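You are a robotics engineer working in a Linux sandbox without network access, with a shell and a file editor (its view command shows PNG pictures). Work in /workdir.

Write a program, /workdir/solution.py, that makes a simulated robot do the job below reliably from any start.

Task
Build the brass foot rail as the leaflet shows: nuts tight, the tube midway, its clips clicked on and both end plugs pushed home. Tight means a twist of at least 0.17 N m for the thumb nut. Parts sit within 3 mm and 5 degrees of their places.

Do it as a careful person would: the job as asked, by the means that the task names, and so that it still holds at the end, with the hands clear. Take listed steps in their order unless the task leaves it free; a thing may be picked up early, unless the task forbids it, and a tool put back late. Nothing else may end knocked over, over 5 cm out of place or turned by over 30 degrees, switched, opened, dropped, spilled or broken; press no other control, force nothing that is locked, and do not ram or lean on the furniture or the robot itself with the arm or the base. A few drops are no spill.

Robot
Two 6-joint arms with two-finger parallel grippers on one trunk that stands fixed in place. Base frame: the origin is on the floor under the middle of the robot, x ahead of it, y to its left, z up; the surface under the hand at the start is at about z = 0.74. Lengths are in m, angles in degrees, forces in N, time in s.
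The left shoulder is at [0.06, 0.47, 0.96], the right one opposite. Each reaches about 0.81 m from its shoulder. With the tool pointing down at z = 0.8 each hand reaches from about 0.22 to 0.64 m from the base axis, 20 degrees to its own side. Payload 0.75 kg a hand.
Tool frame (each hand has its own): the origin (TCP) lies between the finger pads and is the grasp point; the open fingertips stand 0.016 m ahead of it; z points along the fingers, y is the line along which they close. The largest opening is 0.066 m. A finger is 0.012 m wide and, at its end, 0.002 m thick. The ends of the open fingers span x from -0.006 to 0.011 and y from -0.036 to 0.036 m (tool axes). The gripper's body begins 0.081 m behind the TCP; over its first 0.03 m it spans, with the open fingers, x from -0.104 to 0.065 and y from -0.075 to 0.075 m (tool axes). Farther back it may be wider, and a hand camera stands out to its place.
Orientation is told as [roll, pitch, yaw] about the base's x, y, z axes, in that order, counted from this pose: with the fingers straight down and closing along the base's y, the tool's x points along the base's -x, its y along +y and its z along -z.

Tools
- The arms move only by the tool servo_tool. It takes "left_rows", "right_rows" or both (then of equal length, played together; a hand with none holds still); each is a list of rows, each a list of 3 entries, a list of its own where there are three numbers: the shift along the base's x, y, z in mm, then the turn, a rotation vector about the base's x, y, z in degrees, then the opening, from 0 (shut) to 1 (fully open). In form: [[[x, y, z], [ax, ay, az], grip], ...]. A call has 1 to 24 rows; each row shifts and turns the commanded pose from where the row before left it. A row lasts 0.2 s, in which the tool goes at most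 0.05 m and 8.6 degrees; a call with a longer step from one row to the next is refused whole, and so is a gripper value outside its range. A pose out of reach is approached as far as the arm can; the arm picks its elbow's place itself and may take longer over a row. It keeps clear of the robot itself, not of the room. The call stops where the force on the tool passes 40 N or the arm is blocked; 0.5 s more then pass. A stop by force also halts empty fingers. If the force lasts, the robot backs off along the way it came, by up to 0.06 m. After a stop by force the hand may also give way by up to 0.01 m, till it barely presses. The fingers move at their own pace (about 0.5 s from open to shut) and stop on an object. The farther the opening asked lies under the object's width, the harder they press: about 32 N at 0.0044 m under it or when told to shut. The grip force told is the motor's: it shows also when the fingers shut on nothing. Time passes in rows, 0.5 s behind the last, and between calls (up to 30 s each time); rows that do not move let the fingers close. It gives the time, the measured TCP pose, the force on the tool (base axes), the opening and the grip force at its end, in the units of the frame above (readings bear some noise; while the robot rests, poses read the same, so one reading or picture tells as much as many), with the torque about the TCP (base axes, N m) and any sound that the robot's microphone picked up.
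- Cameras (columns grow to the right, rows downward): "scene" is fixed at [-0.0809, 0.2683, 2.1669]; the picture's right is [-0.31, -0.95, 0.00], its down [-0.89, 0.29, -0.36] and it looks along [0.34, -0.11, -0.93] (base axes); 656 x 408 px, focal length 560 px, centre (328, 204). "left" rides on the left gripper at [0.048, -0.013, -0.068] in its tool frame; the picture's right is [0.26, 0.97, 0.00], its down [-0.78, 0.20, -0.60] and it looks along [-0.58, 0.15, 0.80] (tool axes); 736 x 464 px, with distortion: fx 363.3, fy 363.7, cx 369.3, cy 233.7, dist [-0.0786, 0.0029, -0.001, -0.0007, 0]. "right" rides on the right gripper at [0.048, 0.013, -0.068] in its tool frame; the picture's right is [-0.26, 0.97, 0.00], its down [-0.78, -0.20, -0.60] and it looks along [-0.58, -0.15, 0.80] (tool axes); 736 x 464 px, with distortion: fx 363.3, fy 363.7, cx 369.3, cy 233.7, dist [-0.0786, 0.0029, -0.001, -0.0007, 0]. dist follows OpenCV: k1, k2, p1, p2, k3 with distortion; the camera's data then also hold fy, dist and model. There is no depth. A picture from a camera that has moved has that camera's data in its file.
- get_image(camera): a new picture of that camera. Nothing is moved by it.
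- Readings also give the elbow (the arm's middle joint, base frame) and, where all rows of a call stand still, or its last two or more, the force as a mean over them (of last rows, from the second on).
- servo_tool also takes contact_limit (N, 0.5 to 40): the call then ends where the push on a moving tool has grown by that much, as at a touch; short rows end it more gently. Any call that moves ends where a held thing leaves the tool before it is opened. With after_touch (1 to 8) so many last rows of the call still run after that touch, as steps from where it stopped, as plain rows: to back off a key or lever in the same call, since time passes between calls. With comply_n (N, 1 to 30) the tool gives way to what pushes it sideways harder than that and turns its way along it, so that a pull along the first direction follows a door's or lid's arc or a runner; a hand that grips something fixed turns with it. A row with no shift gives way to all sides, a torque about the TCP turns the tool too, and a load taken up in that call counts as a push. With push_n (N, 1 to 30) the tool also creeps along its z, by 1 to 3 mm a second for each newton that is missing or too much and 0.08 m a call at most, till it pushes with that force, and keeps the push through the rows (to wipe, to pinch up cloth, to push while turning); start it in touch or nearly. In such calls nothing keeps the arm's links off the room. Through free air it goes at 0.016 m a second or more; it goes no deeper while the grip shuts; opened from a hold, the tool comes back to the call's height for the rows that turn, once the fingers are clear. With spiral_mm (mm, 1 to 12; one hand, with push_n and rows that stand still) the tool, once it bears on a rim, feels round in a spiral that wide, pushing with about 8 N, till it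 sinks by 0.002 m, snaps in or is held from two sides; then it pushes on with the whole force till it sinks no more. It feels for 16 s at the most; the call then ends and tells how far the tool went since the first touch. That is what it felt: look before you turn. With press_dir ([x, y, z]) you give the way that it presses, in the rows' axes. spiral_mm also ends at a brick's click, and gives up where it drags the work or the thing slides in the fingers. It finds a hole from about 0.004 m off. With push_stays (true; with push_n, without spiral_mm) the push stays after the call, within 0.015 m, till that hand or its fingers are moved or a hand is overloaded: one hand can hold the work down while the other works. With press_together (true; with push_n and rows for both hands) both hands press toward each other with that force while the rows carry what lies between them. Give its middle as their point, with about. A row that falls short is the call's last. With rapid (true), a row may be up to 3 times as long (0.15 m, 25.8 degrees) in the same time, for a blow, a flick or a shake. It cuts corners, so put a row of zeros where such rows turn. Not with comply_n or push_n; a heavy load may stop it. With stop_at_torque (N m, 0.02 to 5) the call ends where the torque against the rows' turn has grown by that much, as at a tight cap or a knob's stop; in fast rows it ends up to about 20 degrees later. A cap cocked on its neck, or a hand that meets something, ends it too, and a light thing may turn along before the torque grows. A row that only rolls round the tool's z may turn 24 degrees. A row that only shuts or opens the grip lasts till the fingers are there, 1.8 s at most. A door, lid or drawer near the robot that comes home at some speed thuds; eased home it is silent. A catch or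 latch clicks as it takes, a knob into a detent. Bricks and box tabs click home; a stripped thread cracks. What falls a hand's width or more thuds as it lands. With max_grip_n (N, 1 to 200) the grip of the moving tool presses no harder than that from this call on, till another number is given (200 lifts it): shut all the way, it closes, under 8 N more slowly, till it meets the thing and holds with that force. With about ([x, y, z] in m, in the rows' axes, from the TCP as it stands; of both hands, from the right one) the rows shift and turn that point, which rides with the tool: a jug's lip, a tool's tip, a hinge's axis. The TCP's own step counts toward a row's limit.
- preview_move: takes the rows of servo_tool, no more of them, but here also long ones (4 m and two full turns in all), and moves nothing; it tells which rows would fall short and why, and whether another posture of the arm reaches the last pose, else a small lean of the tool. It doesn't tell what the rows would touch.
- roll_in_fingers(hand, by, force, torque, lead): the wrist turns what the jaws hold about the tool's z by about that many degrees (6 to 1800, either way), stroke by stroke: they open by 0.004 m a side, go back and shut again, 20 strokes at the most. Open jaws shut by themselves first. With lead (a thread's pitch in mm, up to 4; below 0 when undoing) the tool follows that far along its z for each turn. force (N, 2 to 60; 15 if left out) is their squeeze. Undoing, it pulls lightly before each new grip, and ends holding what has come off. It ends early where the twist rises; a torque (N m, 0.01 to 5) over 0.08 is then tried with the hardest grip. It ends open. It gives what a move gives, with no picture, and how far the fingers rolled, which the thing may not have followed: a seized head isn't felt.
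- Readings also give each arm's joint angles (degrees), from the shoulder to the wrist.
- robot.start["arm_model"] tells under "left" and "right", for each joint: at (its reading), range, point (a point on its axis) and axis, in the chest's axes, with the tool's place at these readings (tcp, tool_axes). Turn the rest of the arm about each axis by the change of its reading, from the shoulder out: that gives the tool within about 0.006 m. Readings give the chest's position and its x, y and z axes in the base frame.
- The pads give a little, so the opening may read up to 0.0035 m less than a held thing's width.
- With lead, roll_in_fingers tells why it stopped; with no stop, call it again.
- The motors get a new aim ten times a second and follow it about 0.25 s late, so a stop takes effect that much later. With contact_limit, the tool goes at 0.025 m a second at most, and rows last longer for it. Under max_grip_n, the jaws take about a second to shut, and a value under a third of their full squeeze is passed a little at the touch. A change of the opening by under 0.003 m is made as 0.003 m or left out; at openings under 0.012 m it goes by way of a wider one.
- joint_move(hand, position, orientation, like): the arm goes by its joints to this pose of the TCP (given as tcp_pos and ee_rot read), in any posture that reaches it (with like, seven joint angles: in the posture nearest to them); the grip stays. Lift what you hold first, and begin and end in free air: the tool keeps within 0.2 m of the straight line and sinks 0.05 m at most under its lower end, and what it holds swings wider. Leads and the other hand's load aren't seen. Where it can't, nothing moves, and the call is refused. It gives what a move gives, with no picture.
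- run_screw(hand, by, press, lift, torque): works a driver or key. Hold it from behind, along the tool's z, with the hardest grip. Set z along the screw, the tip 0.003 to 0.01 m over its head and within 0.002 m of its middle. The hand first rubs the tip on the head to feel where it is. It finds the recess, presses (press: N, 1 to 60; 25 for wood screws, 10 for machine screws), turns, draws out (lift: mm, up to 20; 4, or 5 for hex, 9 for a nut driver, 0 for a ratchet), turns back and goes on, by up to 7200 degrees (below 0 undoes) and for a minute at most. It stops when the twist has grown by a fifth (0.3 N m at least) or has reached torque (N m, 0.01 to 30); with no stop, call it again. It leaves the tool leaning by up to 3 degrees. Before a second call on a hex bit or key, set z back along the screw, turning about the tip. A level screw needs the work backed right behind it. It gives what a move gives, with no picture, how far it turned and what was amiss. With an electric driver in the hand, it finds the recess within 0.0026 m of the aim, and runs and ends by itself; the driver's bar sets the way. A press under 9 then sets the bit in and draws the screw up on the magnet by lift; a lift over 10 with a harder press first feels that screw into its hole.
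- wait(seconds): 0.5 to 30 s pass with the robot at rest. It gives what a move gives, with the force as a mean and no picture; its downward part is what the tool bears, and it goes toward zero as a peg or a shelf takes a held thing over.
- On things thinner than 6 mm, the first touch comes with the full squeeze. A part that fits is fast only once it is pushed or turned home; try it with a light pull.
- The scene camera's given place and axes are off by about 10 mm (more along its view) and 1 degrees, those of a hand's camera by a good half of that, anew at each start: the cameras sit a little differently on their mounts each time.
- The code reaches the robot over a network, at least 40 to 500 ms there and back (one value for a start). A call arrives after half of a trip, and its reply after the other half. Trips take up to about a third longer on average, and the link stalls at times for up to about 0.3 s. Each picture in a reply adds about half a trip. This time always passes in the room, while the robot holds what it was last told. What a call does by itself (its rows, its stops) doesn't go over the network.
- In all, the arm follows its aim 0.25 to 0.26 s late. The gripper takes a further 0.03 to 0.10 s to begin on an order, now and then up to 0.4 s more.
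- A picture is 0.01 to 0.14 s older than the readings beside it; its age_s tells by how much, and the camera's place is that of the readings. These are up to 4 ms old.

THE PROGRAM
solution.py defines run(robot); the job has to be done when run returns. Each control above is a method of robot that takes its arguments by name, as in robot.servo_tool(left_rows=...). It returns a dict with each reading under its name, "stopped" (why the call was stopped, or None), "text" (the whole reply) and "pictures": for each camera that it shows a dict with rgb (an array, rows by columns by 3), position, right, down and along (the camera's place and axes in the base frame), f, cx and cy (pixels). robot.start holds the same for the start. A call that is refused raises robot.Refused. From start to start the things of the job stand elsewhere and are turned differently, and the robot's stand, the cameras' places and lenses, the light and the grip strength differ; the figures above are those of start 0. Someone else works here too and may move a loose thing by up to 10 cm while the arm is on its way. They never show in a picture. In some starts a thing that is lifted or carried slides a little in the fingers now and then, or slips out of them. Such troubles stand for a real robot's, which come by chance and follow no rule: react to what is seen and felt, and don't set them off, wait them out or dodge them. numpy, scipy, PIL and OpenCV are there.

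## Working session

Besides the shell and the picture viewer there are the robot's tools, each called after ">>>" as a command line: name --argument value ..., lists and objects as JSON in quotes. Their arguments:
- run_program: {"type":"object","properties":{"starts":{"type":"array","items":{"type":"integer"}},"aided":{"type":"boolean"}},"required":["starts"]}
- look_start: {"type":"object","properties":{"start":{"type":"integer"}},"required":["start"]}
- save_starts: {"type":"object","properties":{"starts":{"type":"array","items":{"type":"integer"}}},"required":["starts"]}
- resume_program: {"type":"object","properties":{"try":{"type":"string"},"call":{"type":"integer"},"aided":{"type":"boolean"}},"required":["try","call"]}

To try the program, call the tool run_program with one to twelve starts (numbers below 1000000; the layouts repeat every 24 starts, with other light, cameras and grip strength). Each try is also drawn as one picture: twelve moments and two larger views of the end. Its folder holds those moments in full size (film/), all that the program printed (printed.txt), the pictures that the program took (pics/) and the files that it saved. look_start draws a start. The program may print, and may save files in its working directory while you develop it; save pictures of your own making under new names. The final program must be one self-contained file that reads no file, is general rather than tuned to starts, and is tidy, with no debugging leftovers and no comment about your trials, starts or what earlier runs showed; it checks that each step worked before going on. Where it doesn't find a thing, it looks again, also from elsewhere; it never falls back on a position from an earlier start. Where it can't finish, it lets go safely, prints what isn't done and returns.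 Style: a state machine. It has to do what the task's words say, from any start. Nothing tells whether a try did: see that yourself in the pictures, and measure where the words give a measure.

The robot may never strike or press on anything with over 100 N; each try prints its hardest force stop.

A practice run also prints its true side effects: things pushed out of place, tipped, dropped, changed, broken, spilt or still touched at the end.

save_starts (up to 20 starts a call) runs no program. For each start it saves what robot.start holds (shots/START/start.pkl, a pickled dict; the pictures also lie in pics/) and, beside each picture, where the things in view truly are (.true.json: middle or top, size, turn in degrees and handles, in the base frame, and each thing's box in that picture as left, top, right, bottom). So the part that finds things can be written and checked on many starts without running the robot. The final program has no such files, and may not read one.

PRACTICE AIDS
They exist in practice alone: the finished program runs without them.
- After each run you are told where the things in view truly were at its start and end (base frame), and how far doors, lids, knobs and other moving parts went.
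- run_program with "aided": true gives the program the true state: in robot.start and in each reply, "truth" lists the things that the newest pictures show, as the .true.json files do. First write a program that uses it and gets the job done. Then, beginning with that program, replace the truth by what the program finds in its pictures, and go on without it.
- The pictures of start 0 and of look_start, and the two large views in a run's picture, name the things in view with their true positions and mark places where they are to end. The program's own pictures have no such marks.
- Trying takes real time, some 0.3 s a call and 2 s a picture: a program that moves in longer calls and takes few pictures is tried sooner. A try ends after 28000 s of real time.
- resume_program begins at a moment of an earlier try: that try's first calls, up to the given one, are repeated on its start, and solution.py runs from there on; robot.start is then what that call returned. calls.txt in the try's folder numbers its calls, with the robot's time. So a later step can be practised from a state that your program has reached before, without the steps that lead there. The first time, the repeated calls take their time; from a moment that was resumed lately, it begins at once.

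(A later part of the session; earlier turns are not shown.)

```bash
cd /workdir; cat src/60_carry.py src/90_job.py
```

```text
# ---------------------------------------------------------------- picking up, putting down and fitting

def approach(rig, arm, part, T, opening):
    """Brings the hand before a loose part and looks again; gives the motion by which the part lies otherwise than thought."""
    before, rig.last_seen = part.T, part.p
    park(rig, rig.other(arm))
    for view in (backed(T, 0.055), view_of(rig, arm, *part.p[:2], 0.2, 0, part.p[2])):
        if view is not None:
            rig.travel({arm: view}, opening)
            part.stir(4, 5)
            share = observe(rig, rig.picture(arm), part).get(part, 0)
            log('  approach', part.kind, arm.name, round(share, 2), gap(before, part.T) / U)
            if share > 0.3:
                break
    else:
        part.sure = False
        raise Trouble(f"the {part.kind} is not where it was")
    motion = part.T @ inv(before)
    if strain(arm, motion @ T, planning=False) + crowding(rig.room(part), [motion @ T], opening, -0.5 * MM, -4 * MM) == np.inf:
        raise Trouble(f"the hand has no room at the {part.kind}")
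    if arm.adrift or norm(gap(arm.T, backed(motion @ T, 0.055))[:3]) > 0.02:
        rig.travel({arm: backed(motion @ T, 0.055)})
    return motion


def grasp(rig, leg):
    arm, hold, part = leg.arm, leg.hold, leg.part
    T = approach(rig, arm, part, leg.grasp, hold.opening) @ leg.grasp
    rig.glide(arm, backed(T, 0.022))
    rig.settle({arm: backed(T, 0.022)}, (1.5, 1.5, 2.5), tries=3, most=5 * MM)
    rig.glide(arm, shifted(T, EZ * 0.5 * MM))
    rig.settle({arm: shifted(T, EZ * 0.5 * MM)}, (1, 1, 1), tries=4, most=3.5 * MM)
    log('  at', gap(T, arm.T) / U)
    rig.set_grip(0, arm)
    log('  width', arm.width, gap(T, arm.T) / U)
    if abs(arm.width + 0.0015 - hold.width) > 0.005:
        rig.set_grip(hold.opening, arm)
        rig.glide(arm, backed(arm.T, 0.055), push=0 * EZ)
        rig.lose(part)
        raise Trouble(f"the fingers missed the {part.kind}")
    local = inv(T) @ part.T
    local[[0, 2], 3] = (inv(arm.T) @ part.T)[[0, 2], 3]
    part.put(local, [0.6, 0.3, 0.6, 0.5, 0.7, 0.5], arm)
    arm.held, arm.hold, arm.weight, part.merit = part, hold, WEIGHT[part.kind], 0.55
    rig.glide(arm, arm.true_at(rig.raised(arm, arm.q, 0.045, max(0.585, arm.linkage.stretch(arm.T)))), rest=2)
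    check_hold(rig, arm)


def see_hold(rig, picture, references=()):
    """Measures how the part sits in the fingers, and how the hand stands to some fitted things; tells whether it could.

    That the part has slid a little, or far, is believed only where it explains the picture clearly better.
    """
    arm, model = picture.camera.parent, rig.model
    part, x, P, trials = arm.held, model.x, model.P, []
    before = part.local
    for slide, sink, tip, doubt in ((0.15, 0, 0.2, 0), (1.5, 1.5, 3, 0.1), (2.5, 6, 10, 0.15)):
        model.x, model.P = x.copy(), P.copy()
        part.loosen([slide, slide / 5, slide, tip / 4, tip, tip / 4])
        part.loosen_along(arm.T[2, :3] * [1, 0, 1] * sink)
        share = rig.measure(picture, [part, *references], 0.25)[part]
        log('    trial', slide, round(share, 2), gap(before, part.local) / U)
        if not trials or part.shape.distance(carry(inv(part.local), [PAD]))[0] < 3 * MM:
            trials.append((share - doubt, share, model.x, model.P))
        if sink and max(trial[0] for trial in trials) > 0.75 * part.merit:
            break
    _, share, model.x, model.P = max(trials, key=lambda trial: trial[0])
    log('  hold', part.kind, round(share, 2), gap(before, part.local) / U, 'width', arm.width)
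    part.share = share
    if share > 0.27:
        arm.hold.tool, part.merit = inv(part.local), max(share, 0.45)
    return share > 0.27


def check_hold(rig, arm, references=()):
    if not see_hold(rig, rig.picture(arm), references):
        raise Trouble(f"the {arm.held.kind} can't be made out in the fingers")


def tool_for(arm, T_part):
    """The tool's pose that gives the held part this pose."""
    return T_part @ inv(arm.held.local)


def turn_frame(arm, T_part, T_tool):
    """Takes that likeness of the held part for its frame which has pose T_part when the tool is at T_tool."""
    part = arm.held
    if T_tool is None:
        raise Trouble(f"the {part.kind} is not held so that it can be set in place")
    part.base = part.base @ min(likenesses(part.kind), key=lambda like: norm(gap(T_tool @ part.local @ like, T_part)[3:]))
    arm.hold.tool = inv(part.local)


def release(rig, arm, opening):
    """Opens the fingers and draws the hand back from its part."""
    rig.last_seen, arm.held, arm.weight = arm.held.p, None, 0.0
    rig.set_grip(opening, arm)
    rig.glide(arm, backed(arm.T, 0.055), rest=2)


def put_down(rig, arm, rest):
    """Sets the held part down. One that is not set upright may tip, and has to be looked for."""
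    part = arm.held
    turn_frame(arm, rest, best_reach(arm, rig.room(), part.kind, rest, arm.hold, planning=False)[1])
    rig.travel({arm: shifted(tool_for(arm, rest), EZ * 0.03)})
    picture = rig.picture(arm)
    if see_hold(rig, picture):
        observe(rig, picture)
    else:
        rig.dropped.add(part.kind)
    if rig.room().gap_to(footprint(part, rest), table=False) < 2 * MM:
        raise Trouble(f"the spot for the {part.kind} is not free")
    rig.glide(arm, shifted(tool_for(arm, rest), EZ * 0.008))
    arm.weight = 0.0
    rig.glide(arm, tool_for(arm, rest), push=-1.5 * EZ, speed=0.15)
    log('  put down', gap(rest, part.T) / U)
    part.merit = 0.3
    part.lay(flat_pose(*part.p[:2], rest[2, 3], yaw_of(part.T)), 3, 3)
    release(rig, arm, arm.hold.opening)
    if rest[2, 2] < 0.99:
        rig.lose(part)


def put_aside(rig, arm):
    """Sets a held part down on a free spot, upright if that can be done."""
    part, room = arm.held, rig.room()
    for margin, tip in [(0.025, UPRIGHT), (0.01, UPRIGHT)] + [(0.029, tip) for tip in LEANS[part.kind] + TIPS[part.kind]]:
        legs = (Leg(best_reach(arm, room, part.kind, rest, arm.hold, planning=False)[0], part, arm, arm.hold, rest=rest)
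                for rest in resting_places(rig, part, [room], margin, arm, arm, tip))
        for leg in cheapest(itertools.islice((leg for leg in legs if leg.cost < np.inf), 40)):
            return put_down(rig, arm, leg.rest)
    raise Trouble(f"there is no spot for the {part.kind}")


def let_go(rig):
    """Lowers what the hands hold onto whatever is below, opens them and draws them back."""
    arms = [arm for arm in rig.arms if arm.held is not None]
    part, room = arms[0].held, rig.room()
    points = carry(part.T, part.shape.hull)
    fall = next(d for d in np.arange(0, 1, 2 * MM) if room.gap_to(points - EZ * d) < MM
                or min(room.arm_gap(arm, arm.joints_for(shifted(arm.T, -EZ * d)), arm.width, None) for arm in arms) < MM)
    rig.glide_all({arm: shifted(arm.T, -EZ * fall) for arm in arms}, speed=0.2, may_stop=True)
    rig.lose(part)
    rig.set_grip(arms[0].hold.opening, *arms)
    rig.glide_all({arm: backed(arm.T, 0.055) for arm in arms})


def draw_nearer(rig, drag):
    arm, part = drag.arm, drag.part
    hole = carry(part.T, drag.hole)
    shift = carry(approach(rig, arm, part, drag.poses[0], 0), hole) - hole
    poses = [shifted(T, shift) for T in drag.poses]
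    rig.glide(arm, shifted(poses[0], EZ * 0.006))
    rig.settle({arm: shifted(poses[0], EZ * 0.006)}, (0.8, 0.8, 1.5), FINGERTIP.mean(0))
    rig.glide(arm, poses[0], push=-2 * EZ, speed=0.15)
    log('  hooked', gap(poses[0], arm.T) / U)
    rig.play(rig.lines({arm: poses[1:]}, pushes={arm: -2.5 * EZ}, rest=1), 0.12)
    log('  drawn', gap(poses[-1], arm.T) / U)
    part.lay(shifted(drag.end, shift), 8, 10)
    rig.last_seen = part.p
    rig.dropped.add(part.kind)
    rig.glide(arm, shifted(arm.T, EZ * 0.012), rest=0)
    rig.glide(arm, backed(arm.T, 0.06), rest=2)
    observe(rig, rig.picture(arm))


def line_up(rig, arm, place, out):
    """Holds the part that far before its place, and looks at both."""
    T = tool_for(arm, place.at(out))
    if strain(arm, T, planning=False) == np.inf:
        raise Trouble(f"the {place.kind} has turned too far in the fingers")
    (rig.glide(arm, T, rest=2) if norm(arm.p - T[:3, 3]) < 0.025 else rig.travel({arm: T}))
    if place.kind == "plug":
        place.host.part.loosen([1.5, 0, 0, 0, 0, 0])
    check_hold(rig, arm, rig.fitted_near(place.at()[:3, 3]))


def fit(rig, arm, place):
    """Threads the held part onto its studs or into its seat and lets it go there."""
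    part = arm.held
    turn_frame(arm, place.at(), place.reach(arm, rig.room(), arm.hold, planning=False)[1])
    line_up(rig, arm, place, place.clear + 0.024)
    entered = max(place.clear - 0.008, place.short)
    slack, veer, push = 0.6 + 0.9 * np.abs(place.axis), np.zeros(3), -place.axis * (place.kind != "plug")
    for x, y in ((0, 0), (0, 0), (0, 1), (0, -1), (1, 0), (-1, 0), (1, 1), (-1, -1), (1, -1), (-1, 1)):
        line_up(rig, arm, place, place.clear + 0.007)

        def tool_at(out):
            return tool_for(arm, place.at(out) @ pose(np.array([x, y, 0]) * 1.1 * MM - veer))

        rig.settle({arm: tool_at(place.clear + 0.003)}, slack, part.local[:3, 3])
        log('  settled', gap(place.at(), part.T) / U)
        rig.glide(arm, tool_at(entered), push=push, speed=0.15, rest=2)
        log('  entered', gap(place.at(), part.T) / U)
        check_hold(rig, arm, rig.fitted_near(place.at()[:3, 3]))
        miss, angle = place.miss(part)
        log('  miss', miss / MM, angle / DEG, 'want', entered / MM)
        if miss[2] < (entered + place.clear) / 2 and norm(miss[:2]) < 3 * MM and angle < 5 * DEG:
            break
        veer = np.clip(miss * [0.3, 0.3, 0], -1.3 * MM, 1.3 * MM)
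    else:
        rig.glide(arm, shifted(arm.T, place.axis * 0.03))
        raise Trouble(f"the {place.kind} does not go into its place")
    if place.kind != "plug":
        arm.weight = 0.0
    if entered > place.short:
        rig.glide(arm, tool_at(place.short), push=push, speed=0.2, rest=2)
        log('  home', gap(place.at(), part.T) / U)
    place.fill(part)
    release(rig, arm, place.opening(arm.hold))
    check_place(rig, arm, place)


def see_seat(rig, picture, place):
    """Measures a fitted part; tells whether the picture shows it in its seat."""
    part = place.part
    part.loosen(np.r_[0.3 + 2.5 * np.abs(place.home[:3, 2]), [0.3] * 3])
    shares = rig.measure(picture, rig.fitted_near(part.p), 0.25)
    miss, angle = place.miss(part)
    play = 1 + max(miss[2], 0) / 0.01
    log('  check', place.kind, [(p.kind, round(s, 2)) for p, s in shares.items()], miss / MM, angle / DEG)
    return shares[part] > 0.25 and miss[2] < place.most and norm(miss[:2]) < 3 * MM * play and angle < 5 * DEG * play


def check_place(rig, arm, place):
    """Gives how far a fitted part is from home. One that no view shows in its seat counts as loose again."""
    part, stand = place.part, arm.T
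    if see_seat(rig, rig.picture(arm), place):
        return place.miss(part)[0][2]
    views = [view_of(rig, arm, *part.p[:2], distance, swing, part.p[2])
             for distance, swing in ((0.18, 0), (0.2, 50), (0.2, -50), (0.27, 20), (0.3, -20))]
    for view in [view for view in views if view is not None][:2]:
        rig.travel({arm: view})
        if see_seat(rig, rig.picture(arm), place):
            rig.travel({arm: stand})
            return place.miss(part)[0][2]
    place.part, place.finished, rig.last_seen = None, False, part.p
    rig.dropped.add(place.kind)
    part.put(part.T, [3, 3, 4, 4, 4, 4])
    part.sure = False
    raise Trouble(f"the {place.kind} is not in its place")



# ---------------------------------------------------------------- the job

class Job:
    """The state machine: each state is a method that gives the name of the next one."""

    def __init__(self, robot):
        self.rig, self.places, self.place, self.leg = Rig(robot), [], None, None
        self.clearings, self.setbacks, self.most_done = 0, 0, 0

    def places_of(self, kind):
        return [place for place in self.places if place.kind == kind]

    def find_board(self):
        rig = self.rig
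        calibrate_cameras(rig)
        for _ in range(3):
            found = find_from_above(rig, [kind for kind in ("board", "tube", "leaflet")
                                          if not any(body.kind == kind for body in rig.parts + rig.obstacles)])
            if {"board", "tube", "leaflet"} <= {body.kind for body in rig.parts + rig.obstacles}:
                break
            park(rig, *rig.arms)
        if rig.board is None:
            raise Trouble("the board can't be seen")
        survey(rig)
        for tube in rig.loose("tube"):
            rig.obstacles.append(Part(rig.model, "tube rests"))
            rig.obstacles[-1].put(flat_pose(*tube.p[:2], TABLE_Z, yaw_of(tube.T)), [0] * 6)
        self.places = lay_out(rig)
        return "find_parts"

    def find_parts(self):
        rig = self.rig
        if "tube" in missing(rig):
            park(rig, *rig.arms)
            find_from_above(rig, ["tube"])
        empty = [(place, place.at(0.7 * place.short)) for place in self.places if place.part is None]
        search(rig, 20 * np.sin(self.setbacks), [(place.kind, T) for place, T in empty])
        for place, T in empty:
            for part in [part for part in rig.loose(place.kind) if apart(place.kind, part.T, T) < 6 * MM][:1]:
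                place.fill(part)
        return "clear"

    def clear(self):
        move = plan_clearing(self.rig, self.places) if self.clearings < 16 else None
        if move is None:
            return "choose"
        self.clearings += 1
        log('clearing', type(move).__name__, move.part.kind, move.part.p, move.arm.name, round(move.cost, 1))
        if isinstance(move, Drag):
            draw_nearer(self.rig, move)
            return "find_parts"
        self.leg = move
        grasp(self.rig, move)
        put_down(self.rig, move.arm, move.rest)
        return "clear"

    def clips_on(self):
        return sum(place.finished for place in self.places_of("clip"))

    def choose(self):
        if self.clips_on() > self.rig.clicks:
            for place in self.places_of("clip"):
                place.finished, place.tries = False, 0
        self.leg = None
        for place in self.places:
            self.place = place
            if place.part is None:
                return "lay" if place.kind == "tube" else "fetch"
            if place.kind in ("nut", "clip") and not place.finished and place.tries < 5:
                return "tighten" if place.kind == "nut" else "snap"
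        return "leave" if all(place.finished for place in self.places_of("plug")) else "press"

    def fetch(self):
        rig, place = self.rig, self.place
        self.leg = leg = plan_leg(rig, place)
        if leg is None:
            raise Trouble(f"no {place.kind} can be picked up")
        log('leg', place.kind, leg.part.p, leg.arm.name, leg.hold.lean, round(leg.hold.width * 1e3), round(leg.cost, 1), None if leg.rest is None else leg.rest[:3, 3])
        grasp(rig, leg)
        if leg.rest is None:
            return "insert"
        put_down(rig, leg.arm, leg.rest)
        return "fetch" if leg.part in rig.parts else "find_parts"

    def insert(self):
        fit(self.rig, next(arm for arm in self.rig.arms if arm.held), self.place)
        return "choose"

    def tighten(self):
        self.place.tries += 1
        tighten_nut(self.rig, self.place)
        self.place.finished = True
        return "choose"

    def snap(self):
        self.place.tries += 1
        press_clip(self.rig, self.place)
        if self.rig.clicks <= self.clips_on():
            raise Trouble("the clip did not click")
        self.place.finished = True
        return "choose"

    def lay(self):
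        if not self.rig.loose("tube"):
            raise Trouble("the tube can't be seen")
        lay_tube(self.rig, self.place)
        return "choose"

    def press(self):
        press_plugs(self.rig, self.places_of("tube")[0], self.places_of("plug"))
        return "inspect"

    def inspect(self):
        rig, tube, plugs = self.rig, self.places_of("tube")[0], self.places_of("plug")
        view_ends(rig, tube)
        off = check_tube(rig, tube)
        seams = [check_place(rig, arm, place) for arm, place in zip((rig.right, rig.left), plugs)]
        tube.finished = abs(off) < 1.5 * MM
        for place in plugs:
            place.finished = tube.finished and max(seams) < 1.5 * MM
        if not plugs[0].finished:
            raise Trouble("the tube is not midway, or a plug is not home")
        return "choose"

    def recover(self):
        for arm in self.rig.arms:
            arm.adrift = True
        free_hands(self.rig, self.setbacks % 3 > 0)
        return "find_parts" if self.places else "find_board"

    def leave(self):
        free_hands(self.rig, False)
        park(self.rig, *self.rig.arms)
        return None

    def step(self, state):
        """Runs one state; after too many setbacks with no gain the job is given up."""
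        done = sum((place.part is not None) + place.finished for place in self.places)
        if done > self.most_done:
            self.most_done, self.setbacks = done, 0
        try:
            return getattr(self, state)()
        except (Trouble, self.rig.robot.Refused) as trouble:
            print(f"{state}: {trouble}")
            if self.leg is not None:
                self.rig.failed.append((self.leg.arm, self.leg.hold.lean, self.leg.hold.width))
            self.leg, self.setbacks = None, self.setbacks + 1
            return "recover" if self.setbacks < 9 else "leave" if self.setbacks < 12 else None

    def report(self):
        left = [place.kind for place in self.places if not place.finished] if self.places else list(KIT)
        print("not done: " + ", ".join(left) if left else "the foot rail is built")


def free_hands(rig, with_choice):
    """Draws the hands back from whatever they are at, and sets down what they hold: on a chosen spot, or just below."""
    for arm in rig.arms:
        if arm.held is None:
            if rig.room().finger_gap(arm.T, arm.width) < 0.015:
                rig.glide(arm, backed(arm.T, 0.05), push=0 * EZ)
        elif with_choice and arm.held.kind != "tube":
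            rig.glide(arm, shifted(arm.T, EZ * 0.02), push=0 * EZ)
            put_aside(rig, arm)
        else:
            let_go(rig)


def run(robot):
    job, state = Job(robot), "find_board"
    while state:
        state = job.step(state)
    job.report()
```

```bash
cd /workdir; cat dev/why.py dev/st.py dev/e21.py dev/aided.py; cat dev/sub.py
```

```text
# why.py start: last 'fetch' state of run -> loose parts of the kind, grasps
exec(open('/workdir/dev/st.py').read())
import re
def laststate(d,what='fetch'):
    n=[int(re.search(r'call (\d+)',l).group(1)) for l in open(d+'/log.txt').read().split('SKIP')[0].splitlines() if l.startswith('== '+what)][-1]
    return state(f'{d}/state_{n}.pkl')
if __name__=='__main__':
  for s in sys.argv[2:]:
    job,st=laststate(f'runs/{sys.argv[1]}_start{s}'); rig=job.rig; kind=job.place.kind
    for q in [q for q in rig.obstacles if q.kind==kind]: rig.obstacles.remove(q); rig.parts.append(q)
    print('---',s,kind,'board',rig.board.p.round(3))
    for p in rig.loose(kind):
        g=grasps_of(rig,p,rig.room(p))
        print('  ',(p.p*1e3).round(),p.T[:3,2],'merit %.2f'%p.merit,sorted((round(Room([b]).gap_to(carry(p.T,p.shape.hull),False)*1e3),b.kind) for b in rig.parts+rig.obstacles if b is not p)[:2],len(g),[(l.arm.name[0],l.hold.lean,round(l.hold.width*1e3),round(l.cost,1)) for l in g[:4]])
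    print('   takers',[(a.name[0],sum(job.place.reach(a,rig.room(),h)[0]<np.inf for h in holds_for(kind))) for a in rig.arms], 'loose',[(p.kind,*(p.p[:2]*1e3).round()) for p in rig.loose() if norm(p.p-job.place.at()[:3,3])<.1])
exec(open('/workdir/dev/lib.py').read())
exec(open('/workdir/dev/aided.py').read())
def log(*a): print(*a)
class Rec:
    truth=None
    class Refused(Exception): pass
def state(f): return load_state(Rec(),open(f,'rb').read())
CAP=3000
def run(robot):
    job,state=begin(robot); rig=job.rig
    rng=np.random.default_rng(int(abs(robot.start['right_tcp_pos'][0]+robot.start['left_tcp_pos'][1])*1e5))
    call=robot.servo_tool; S={'done':set(),'gone':0,'at':None,'part':None,'state':None}
    def servo(**a):
        key=job.places.index(job.place) if job.place in job.places else None
        holders=[arm for arm in rig.arms if arm.held is not None and arm.name+'_rows' in a]
        if not holders: S['at']=None
        if holders and key is not None and key not in S['done'] and S['state'] in ('fetch','insert','lay'):
            if S['at'] is None:
                S['at']=rng.uniform(.02,.045) if rng.random()<.35 else rng.uniform(.05,.25); S['gone']=0; S['who']=rng.integers(2)
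                if holders[0].held.kind=='tube' and rng.random()<.5: S['done'].add(key); return call(**a)
            arm=holders[S['who']%len(holders)]; name=arm.name+'_rows'
            for k,row in enumerate(a[name]):
                S['gone']+=norm(row[0])*MM
                if S['gone']>S['at'] and k<20:
                    S['done'].add(key); wide=min((arm.hold.width+.009)/Arm.OPENING,1); b=dict(a)
                    for n in a:
                        if n.endswith('_rows'):
                            g=a[n][k][2]; still=lambda g:[[0,0,0],[0,0,0],g]
                            b[n]=a[n][:k+1]+[still(wide if n==name else g)]*2+[still(g)]*2
                    r=dict(call(**b)); r['stopped']='the held thing left the tool'
                    log('DROP',arm.held.kind,'after',round(S['gone'],3),'at',np.array(r[arm.name+'_tcp_pos'])-rig.board.p,r.get('heard'))
                    return r
        return call(**a)
    robot.servo_tool=servo
    def until(job,state):
        S['state']=state
        p=job.place
        if state=='tighten':
            t=truth_near(rig,'nut',p.at()[:3,3],.01); log('placed nut',t)
            if not (t and (t[0][2] or 0)>90 and not S.get('flipped')): p.finished=True; return True
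            S['flipped']=1; log('FLIPPED NUT')
        if job.setbacks>=6 and state=='find_parts' and p in job.places and p.part is None and p.kind in ('nut','clip'):
            log('SKIP',p.kind,truth_near(rig,p.kind,rig.board.p,2)); job.places.remove(p); job.setbacks=0
            KIT[p.kind]-=1
            for q in rig.loose(p.kind):
                if q.T[2,2]<.99 or q.p[2]>TABLE_Z+.005: rig.parts.remove(q); rig.obstacles.append(q)
            return True
        return False
    while state and rig.reply['clock']<CAP:
        state=drive(job,state,until)
        if state=='tighten': state='choose'
    job.report()


import time, pickle, zlib, base64, io
U = np.repeat([MM, DEG], 3)
KIND={'oak block':'block','rail bracket':'bracket','brass tube':'tube','end plug':'plug','thumb nut':'nut','saddle clip':'clip'}
def truth_near(rig,kind,p,r=.03):
    return [(t['centre'],t['yaw'],t.get('tilt'),t['foot_top_z']) for t in (rig.robot.truth or ()) if KIND.get(t['name'])==kind and np.hypot(t['centre'][0]-p[0],t['centre'][1]-p[1])<r]
class _P(pickle.Pickler):
    def persistent_id(s,o):
        if isinstance(o,type) and o.__name__ in ('Job','Rig','Arm','Frame','Part','Model','Place','Hold','Linkage','Lag','Leg'): return ('C',o.__name__)
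        if isinstance(o,Shape): return ('S',[k for k,v in SHAPES.items() if v is o][0])
        if isinstance(o,Rec): return ('R',0)
def save_state(job,state):
    rig=job.rig; rig.reply={k:v for k,v in rig.reply.items() if k not in ('pictures','truth')}
    b=io.BytesIO(); _P(b).dump((job,state,rig.robot.n)); open(f'state_{rig.robot.n}.pkl','wb').write(zlib.compress(b.getvalue()))
def load_state(robot,blob):
    class L(pickle.Unpickler):
        def persistent_load(s,i): return {'C':globals(),'S':SHAPES,'R':[robot]}[i[0]][i[1]]
    job,state,robot.n=L(io.BytesIO(zlib.decompress(blob))).load(); return job,state
CAP=2900
def drive(job,state,until=lambda job,state:False):
    t0=job.rig.reply['clock']
    while state and not until(job,state) and job.rig.reply['clock']<t0+CAP:
        if state!='choose':
            save_state(job,state); log(f'== {state} {job.place.kind+str(job.places.index(job.place)) if job.place in job.places else ""} call {job.rig.robot.n} clock {job.rig.reply["clock"]:.0f} cpu {time.process_time():.0f} n {len(job.rig.model.x)}')
        state=job.step(state)
    if state: save_state(job,state); log('== end at',state,'call',job.rig.robot.n)
    return state
def begin(robot):
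    return load_state(robot,base64.b85decode(STATE)) if 'STATE' in globals() else (Job(robot),'find_board')
def run(robot):
    job,state=begin(robot); drive(job,state); job.report()
def sub(f,a,b):
    f='/workdir/src/'+f; s=open(f).read(); assert s.count(a)==1,(f,a,s.count(a)); open(f,'w').write(s.replace(a,b))
def cut(f,a,z,b):
    """replace from the start of a up to (not including) z, or the end"""
    f='/workdir/src/'+f; s=open(f).read(); assert s.count(a)==1,(f,a,s.count(a)); i=s.index(a); j=s.index(z,i+1) if z else len(s); open(f,'w').write(s[:i]+b+s[j:])
```

```bash
cd /workdir; cat src/70_nuts.py src/80_tube.py
```

```text
# ---------------------------------------------------------------- turning the nuts

STROKE_OPENING, PITCH = 27.5 * MM, 1 * MM


class Stroke:
    """A clockwise turn of the hand about a stud, from one bearing to another."""

    def __init__(self, cost, arm, hold, first, last):
        self.cost, self.arm, self.hold, self.first, self.last = cost, arm, hold, first, last

    def poses(self, seat):
        count = 2 + int((self.last - self.first) / (16 * DEG))
        return [seat @ pose(R=turn(-EZ * a)) @ self.hold.tool for a in np.linspace(self.first, self.last, count)]


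def plan_stroke(rig, nut, seat):
    """The longest stroke, with room to spare, that an arm can make round a nut on its seat."""
    room, step = rig.room(nut), 3 * DEG
    best = Stroke(np.inf, None, None, 0, 0)
    for lean in sorted(range(-60, 61, 6), key=abs):
        if best.cost < 1 + (lean / 40) ** 2:
            break
        hold = Hold((0, 0, 9.2 + min(abs(lean), 30) / 15), EY, 21.6, lean)
        poses = [seat @ pose(R=turn(-EZ * i * step)) @ hold.tool for i in range(120)]
        for arm in rig.arms:
            costs, rolls = np.array([strain(arm, T) for T in poses]) / 2, np.zeros(120)
            for i in np.flatnonzero(costs < np.inf):
                upper = carry(poses[i], (FINGER_SKIN + FINGER_SIDE * STROKE_OPENING / 2)[FINGER_SKIN[:, 2] < 0])
                spare = min(room.gap_to(upper), room.body_gap(poses[i]) + 0.004)
                costs[i] += max(1 - spare / 0.004, 0) ** 2 * 4 if spare > -0.003 else np.inf
                rolls[i] = arm.joints_for(poses[i])[5]
            costs[np.abs(rolls - np.roll(rolls, 1)) > 4] = np.inf
            for count in range(4, 56):
                spans = costs[(np.arange(120)[:, None] + np.arange(count + 1)) % 120]
                total = 50 / count + 0.5 * (spans.mean(1) + spans.max(1)) + (lean / 40) ** 2
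                if total.min() < best.cost:
                    best = Stroke(total.min(), arm, hold, total.argmin() * step, (total.argmin() + count) * step)
    if best.arm is None:
        raise Trouble("no hand has room to turn the nut")
    return best


def straddle(rig, arm, T):
    """Sets the slightly open fingers down on both sides of a nut, or corrects them where they stand there."""
    for _ in range(5):
        if not arm.adrift and norm(arm.p - T[:3, 3]) < 8 * MM and rig.settle({arm: T}, (1.6, 1.6, 2), tries=2, most=np.inf) < 3.5 * MM:
            return
        if arm.adrift:
            rig.glide(arm, backed(T, 0.03), push=0 * EZ)
            rig.anchor(arm)
        rig.glide(arm, backed(T, 0.014))
        if rig.settle({arm: backed(T, 0.014)}, (1, 1, 2), tries=4, most=np.inf) < 5 * MM:
            rig.glide(arm, T, push=0 * EZ, speed=0.2, rest=2)
        log('  straddle', gap(T, arm.T) / U)
    raise Trouble("the fingers don't go down round the nut")


def turn_nut(rig, arm, poses, limit, fast):
    """Grips the nut and turns it through the poses; gives the angle, and whether the twist reached its limit."""
    straddle(rig, arm, poses[0])
    start = arm.T
    course = [(arm.command, 0)] + rig.lines({arm: poses[1:]}, 0, {arm: -EZ}, rest=1, pace=17 * DEG)[arm][1:]
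    stopped = rig.play({arm: course}, 1.0 if fast else 0.25, True, rapid=fast, stop_at_torque=limit)
    angle, width = norm(gap(start, arm.T)[3:]), arm.width
    log('    stroke', round(angle / DEG), 'of', round(norm(gap(poses[0], poses[-1])[3:]) / DEG), limit, 'from', gap(poses[0], start)[:3] / MM, 'w', width,
        'M', arm.torque, 'end', (carry(arm.T, PAD) - carry(poses[0], PAD)) / MM)
    if not 0.016 < width < 0.026 or stopped and "torque" not in stopped:
        rig.set_grip(STROKE_OPENING, arm)
        raise Trouble("the fingers lost the nut")
    return angle, bool(stopped)


def turn_back(rig, arm, poses):
    """Opens the fingers a little and goes back to the first of the poses."""
    opening = [(arm.command_for(arm.joints_for(poses[-1])), STROKE_OPENING)] * 2
    back = rig.lines({arm: poses[-2::-1]}, STROKE_OPENING, rest=1, pace=17 * DEG)[arm]
    rig.play({arm: opening + back}, rapid=True)


def work_nut(rig, stroke, place, limits, fast):
    """Looks at a nut, then makes a stroke for each limit of the twist; gives its height and whether a limit was reached."""
    arm = stroke.arm

    def left():
        return max(THREAD_Z - PLATE_Z - place.turns * PITCH, 0)

    rig.travel({arm: backed(stroke.poses(place.at())[0], 0.045)}, STROKE_OPENING)
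    place.part.put(shifted(place.home, EZ * left()), [0.5, 0.5, 0, 0.2, 0.2, 0], rig.board)
    height = check_place(rig, arm, place)
    log('  height', round(height / MM, 1), 'turns', round(place.turns, 2), truth_near(rig, 'nut', place.part.p))
    for limit in limits:
        poses = stroke.poses(place.at(left() / 3))[:None if fast else 5]
        angle, firm = turn_nut(rig, arm, poses, limit, fast)
        place.turns += angle / (2 * np.pi)
        if firm:
            rig.set_grip(STROKE_OPENING, arm)
            break
        turn_back(rig, arm, poses)
    rig.glide(arm, backed(arm.T, 0.03), push=0 * EZ, rest=0)
    return height, firm


def tighten_nut(rig, place):
    """Runs a nut down its stud, then pulls it on till it stands well over the twist that is asked for."""
    stroke = plan_stroke(rig, place.part, place.at())
    log('stroke', stroke.arm.name, stroke.hold.lean, round(stroke.first / DEG), round(stroke.last / DEG), round(stroke.cost, 1))
    park(rig, rig.other(stroke.arm))
    strokes = 1 + int(3.6 * 2 * np.pi / (stroke.last - stroke.first))
    for _ in range(5):
        if work_nut(rig, stroke, place, [0.2] * strokes, True)[1] or place.turns > 7:
            height, firm = work_nut(rig, stroke, place, (0.3, 0.28, 0.24, 0.2), False)
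            down, slipping = height < 3.5 * MM, place.turns > 10
            if firm and (down or place.turns > 5) or down and slipping:
                return
    raise Trouble("the nut does not come tight")


# ---------------------------------------------------------------- the tube, its clips and its plugs

def tube_holds(rig, tube, seat):
    """For each arm, the best hold near its end of the tube, both where it lies and on its seat."""
    room, holds = rig.room(tube), {}
    for arm in rig.arms:
        best = np.inf, None
        for x, roll, lean in itertools.product((188, 200, 172), range(0, 51, 10), (0, 10, 20, 30, 40)):
            hold = Hold((arm.side * x, 0, 0), -arm.side * EY, 38, -lean, (roll / 45) ** 2 + abs(x - 188) / 15, -4)
            hold.tool = pose(EZ * TUBE_RADIUS, turn(-EX * roll * DEG)) @ hold.tool
            poses = [T @ hold.tool for T in (tube.T, seat)]
            cost = hold.cost + sum(strain(arm, T) + strain(arm, shifted(T, EZ * 0.035)) + 0.3 * strain(arm, backed(T, 0.055)) for T in poses)
            if cost < best[0]:
                cost += crowding(room, poses + [backed(T, 0.025) for T in poses], hold.opening)
                best = min(best, (cost, hold), key=lambda option: option[0])
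        if best[1] is None:
            raise Trouble("a hand can't get at the tube")
        holds[arm] = best[1]
        log('  tube hold', arm.name, round(best[0], 1), best[1].lean, best[1].tool[:3, 3] / MM, best[1].tool[:3, 2])
    return holds


def grasp_tube(rig, tube, seat):
    if tube.T[:3, 0] @ seat[:3, 0] < 0:
        tube.base = tube.base @ pose(R=turn(EZ * np.pi))
    holds = tube_holds(rig, tube, seat)

    def poses(back):
        return {arm: backed(tube.T @ hold.tool, back) for arm, hold in holds.items()}

    rig.travel(poses(0.055), Arm.OPENING - 0.008)
    tube.loosen([3, 3, 0.5, 0, 0, 0.5])
    before = tube.T
    shares = [observe(rig, rig.picture(arm)).get(tube, 0) for arm in rig.arms]
    log('  tube seen', shares, gap(before, tube.T) / U)
    if min(shares) < 0.25:
        if tube in rig.parts:
            rig.forget(tube)
        raise Trouble("the tube is not where it was")
    if norm(gap(before, tube.T)[:3]) > 0.01:
        raise Trouble("the tube lies otherwise than thought")
    rig.glide_all(poses(0.03))
    rig.settle(poses(0.03), (1.5, 1.5, 2.5), tries=3)
    rig.glide_all(poses(0))
    rig.settle(poses(0), (1, 1, 1.2), tries=3)
    rig.set_grip(0, *rig.arms)
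    log('  width', [arm.width for arm in rig.arms], [gap(T, arm.T) / U for arm, T in poses(0).items()])
    if any(abs(arm.width + 0.0015 - 2 * TUBE_RADIUS) > 0.005 for arm in rig.arms):
        rig.set_grip(holds[rig.left].opening, *rig.arms)
        raise Trouble("the fingers missed the tube")
    for arm, hold in holds.items():
        hold.tool = inv(tube.T) @ arm.T
        arm.held, arm.hold, arm.weight = tube, hold, WEIGHT["tube"] / 2


def move_tube(rig, way, push=None, speed=0.4):
    """Carries the tube in both hands through some poses."""
    tube, pushes = rig.left.held, None if push is None else dict.fromkeys(rig.arms, push)
    way = [between(A, B, share) for A, B in zip([tube.T] + way, way)
           for share in np.linspace(0, 1, 2 + int(norm(gap(A, B)[3:]) / 0.1))[1:]]
    try:
        rig.play(rig.lines({arm: [T @ arm.hold.tool for T in way] for arm in rig.arms}, pushes=pushes, rest=2), speed)
    finally:
        if tube in rig.parts:
            misses = [arm.p - (way[-1] @ arm.hold.tool)[:3, 3] for arm in rig.arms]
            tube.put(shifted(way[-1], np.mean(misses, 0)), [2, 2, 2, 0.3, 0.3, 0.3])


def lay_tube(rig, place):
    tube = rig.loose("tube")[0]
    grasp_tube(rig, tube, place.at())
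    over = place.at(0.036)
    move_tube(rig, [shifted(tube.T, EZ * (over[2, 3] - tube.p[2])), over])
    for out in (0.024, 0.01):
        tube.loosen([2, 3, 2, 0.3, 0, 0.3])
        shares = [rig.measure(rig.picture(arm), [tube] + rig.fitted_near(arm.p)) for arm in rig.arms]
        log('  tube over', [[(p.kind, round(s, 2)) for p, s in share.items()] for share in shares], gap(place.at(), tube.T) / U)
        for arm in rig.arms:
            arm.hold.tool = inv(tube.T) @ arm.T
        move_tube(rig, [place.at(out)])
        if norm(place.miss(tube)[0][:2]) < 2.5 * MM:
            break
    for arm in rig.arms:
        arm.weight = 0.0
    move_tube(rig, [place.at()], -EZ, 0.2)
    log('  tube down', gap(place.at(), tube.T) / U)
    place.part, rig.left.held, rig.right.held = tube, None, None
    tube.put(place.home, [2, 0.5, 0.5, 0, 0.1, 0.1], rig.board)
    rig.set_grip(rig.left.hold.opening, *rig.arms)
    rig.glide_all({arm: backed(arm.T, 0.055) for arm in rig.arms}, rest=2)
    check_tube(rig, place)


def check_tube(rig, place):
    """Measures the tube in its saddles by both cameras; gives how far it lies off midway."""
    tube = place.part
    tube.loosen([4, 0.3, 0.5, 0, 0.1, 0.1])
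    shares = [rig.measure(rig.picture(arm), rig.fitted_near(arm.p, 0.15))[tube] for arm in rig.arms]
    miss, angle = place.miss(tube)
    log('  check tube', shares, miss / MM, angle / DEG, truth_near(rig, 'tube', tube.p))
    if max(shares) < 0.25 or norm(miss[1:]) > 3 * MM or abs(miss[0]) > 0.03:
        place.part, place.finished = None, False
        rig.forget(tube)
        raise Trouble("the tube is not in its saddles")
    return miss[0]


def press_clip(rig, place):
    """Presses a clip down by the shut fingertips till it clicks."""
    clip, room = place.part, rig.room(place.part)
    stances = list(itertools.product(range(-30, 31, 10), range(9, 50, 3), (0, 180)))
    hooks = {arm: best_hook(arm, room, carry(place.at(MM), EZ * CLIP_TOP), stances, 0) for arm in rig.arms}
    arm = min(hooks, key=lambda arm: hooks[arm][0])
    if hooks[arm][1] is None:
        raise Trouble("no hand can press the clip")
    relation = inv(place.at()) @ hooks[arm][1]
    park(rig, rig.other(arm))
    rig.travel({arm: backed(hooks[arm][1], 0.05)}, 0)
    out = check_place(rig, arm, place)
    T, clicks = place.at() @ relation, rig.clicks
    rig.glide(arm, shifted(T, EZ * (out + 0.005)))
    rig.settle({arm: shifted(T, EZ * (out + 0.005))}, (1, 1, 2), FINGERTIP.mean(0), tries=4)
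    for force in (2, 8, 12, 16, 20, 24, 28):
        stopped = rig.glide(arm, T, push=-EZ * force, speed=0.25, rest=2, may_stop=True)
        log('  press', hooks[arm][2], force, gap(T, arm.T) / U, arm.force, 'offset', norm(gap(arm.linkage.forward(arm.command), arm.linkage.forward(arm.q))[:3]))
        if stopped or rig.clicks > clicks or norm(gap(T, arm.T)[:3]) > 0.012:
            break
    rig.glide(arm, shifted(T, EZ * 0.01), push=0 * EZ)
    rig.glide(arm, backed(arm.T, 0.045), push=0 * EZ)
    rig.anchor(arm)
    check_place(rig, arm, place)


def plug_pushers(rig, plugs):
    """For each arm, its plug's place and the pose, in that place's frame, of the shut fingertips on the plug's cap."""
    room, pushers = rig.room(plugs[0].base, *[place.part for place in plugs]), {}
    for arm, place in zip((rig.right, rig.left), plugs):
        holds = [Hold((0, 0, PLUG_HEIGHT / MM), EY, 0, lean, abs(lean) / 20, 8.3) for lean in (0, 8, -8, 16, -16, 24, -24)]
        options = [(best_reach(arm, room, "plug", place.at(), hold, place.axis * 0.02, MM), hold.cost) for hold in holds]
        (_, T), _ = min(options, key=lambda option: option[0][0] + option[1])
        if T is None:
            raise Trouble("a hand can't get at its end plug")
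        pushers[arm] = place, inv(place.at()) @ T
    return pushers


def press_plugs(rig, tube_place, plugs):
    """Presses both plugs home against each other, then slides the tube midway between the fingertips."""
    pushers = plug_pushers(rig, plugs)

    def poses(out=0.0):
        return {arm: place.at(out) @ relation for arm, (place, relation) in pushers.items()}

    def pushes(force):
        return {arm: -place.axis * force for arm, (place, _) in pushers.items()}

    def off_midway():
        return np.mean([arm.p - T[:3, 3] for arm, T in poses().items()], 0) @ along + tube_place.miss(tube_place.part)[0][0]

    along = rig.board.T[:3, 0]
    rig.travel(poses(0.045), 0)
    tube_place.part.loosen([2, 0, 0, 0, 0, 0])
    out = max([check_place(rig, arm, place) for arm, (place, _) in pushers.items()])
    rig.glide_all(poses(max(out, 0) + 0.005))
    rig.settle(poses(max(out, 0) + 0.005), (1, 2, 1), FINGERTIP.mean(0), tries=4)
    goals = {arm: shifted(T, -along * tube_place.miss(tube_place.part)[0][0]) for arm, T in poses().items()}
    for force in (3, 8, 13, 18, 24):
        commands = {arm: arm.command_for(arm.q, 0, push) for arm, push in pushes(force).items()}
        if max(norm(gap(arm.linkage.forward(q), arm.linkage.forward(arm.q))[:3]) for arm, q in commands.items()) > 0.05:
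            break
        stopped = rig.glide_all(goals, pushes=pushes(force), speed=0.25, rest=2, may_stop=True)
        log('  press', force, [gap(T, arm.T)[:3] / MM for arm, T in goals.items()], [arm.force for arm in goals])
        if stopped or max(norm(np.cross(arm.p - T[:3, 3], along)) for arm, T in goals.items()) > 0.01:
            break
    extra = 0.0
    for _ in range(7):
        rig.glide_all({arm: shifted(T, along * extra) for arm, T in goals.items()}, pushes=pushes(4), speed=0.2, rest=2)
        log('  shift', extra / MM, off_midway() / MM)
        if abs(off_midway()) < 0.6 * MM:
            break
        extra = np.clip(extra - off_midway(), -0.02, 0.02)
    tube_place.part.base = shifted(tube_place.part.base, EX * (off_midway() - tube_place.miss(tube_place.part)[0][0]))
    rig.glide_all(poses(0.03), pushes=pushes(0), speed=0.3)
    for arm, (place, _) in pushers.items():
        place.part.put(inv(place.base.T) @ place.at(), [1, 0.3, 0.3, 0.3, 0.3, 0.3], place.base)
        arm.adrift = True


def view_ends(rig, place):
    """Points both cameras down at the tube's ends."""
    ends = {arm: carry(place.at(), (arm.side * (TUBE_HALF - 0.03), 0, TUBE_RADIUS)) for arm in rig.arms}
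    views = {arm: view_of(rig, arm, x, y, 0.19, 0, z) for arm, (x, y, z) in ends.items()}
    rig.travel({arm: view_of(rig, arm, *ends[arm][:2], 0.3) if T is None else T for arm, T in views.items()}, Arm.OPENING)
```

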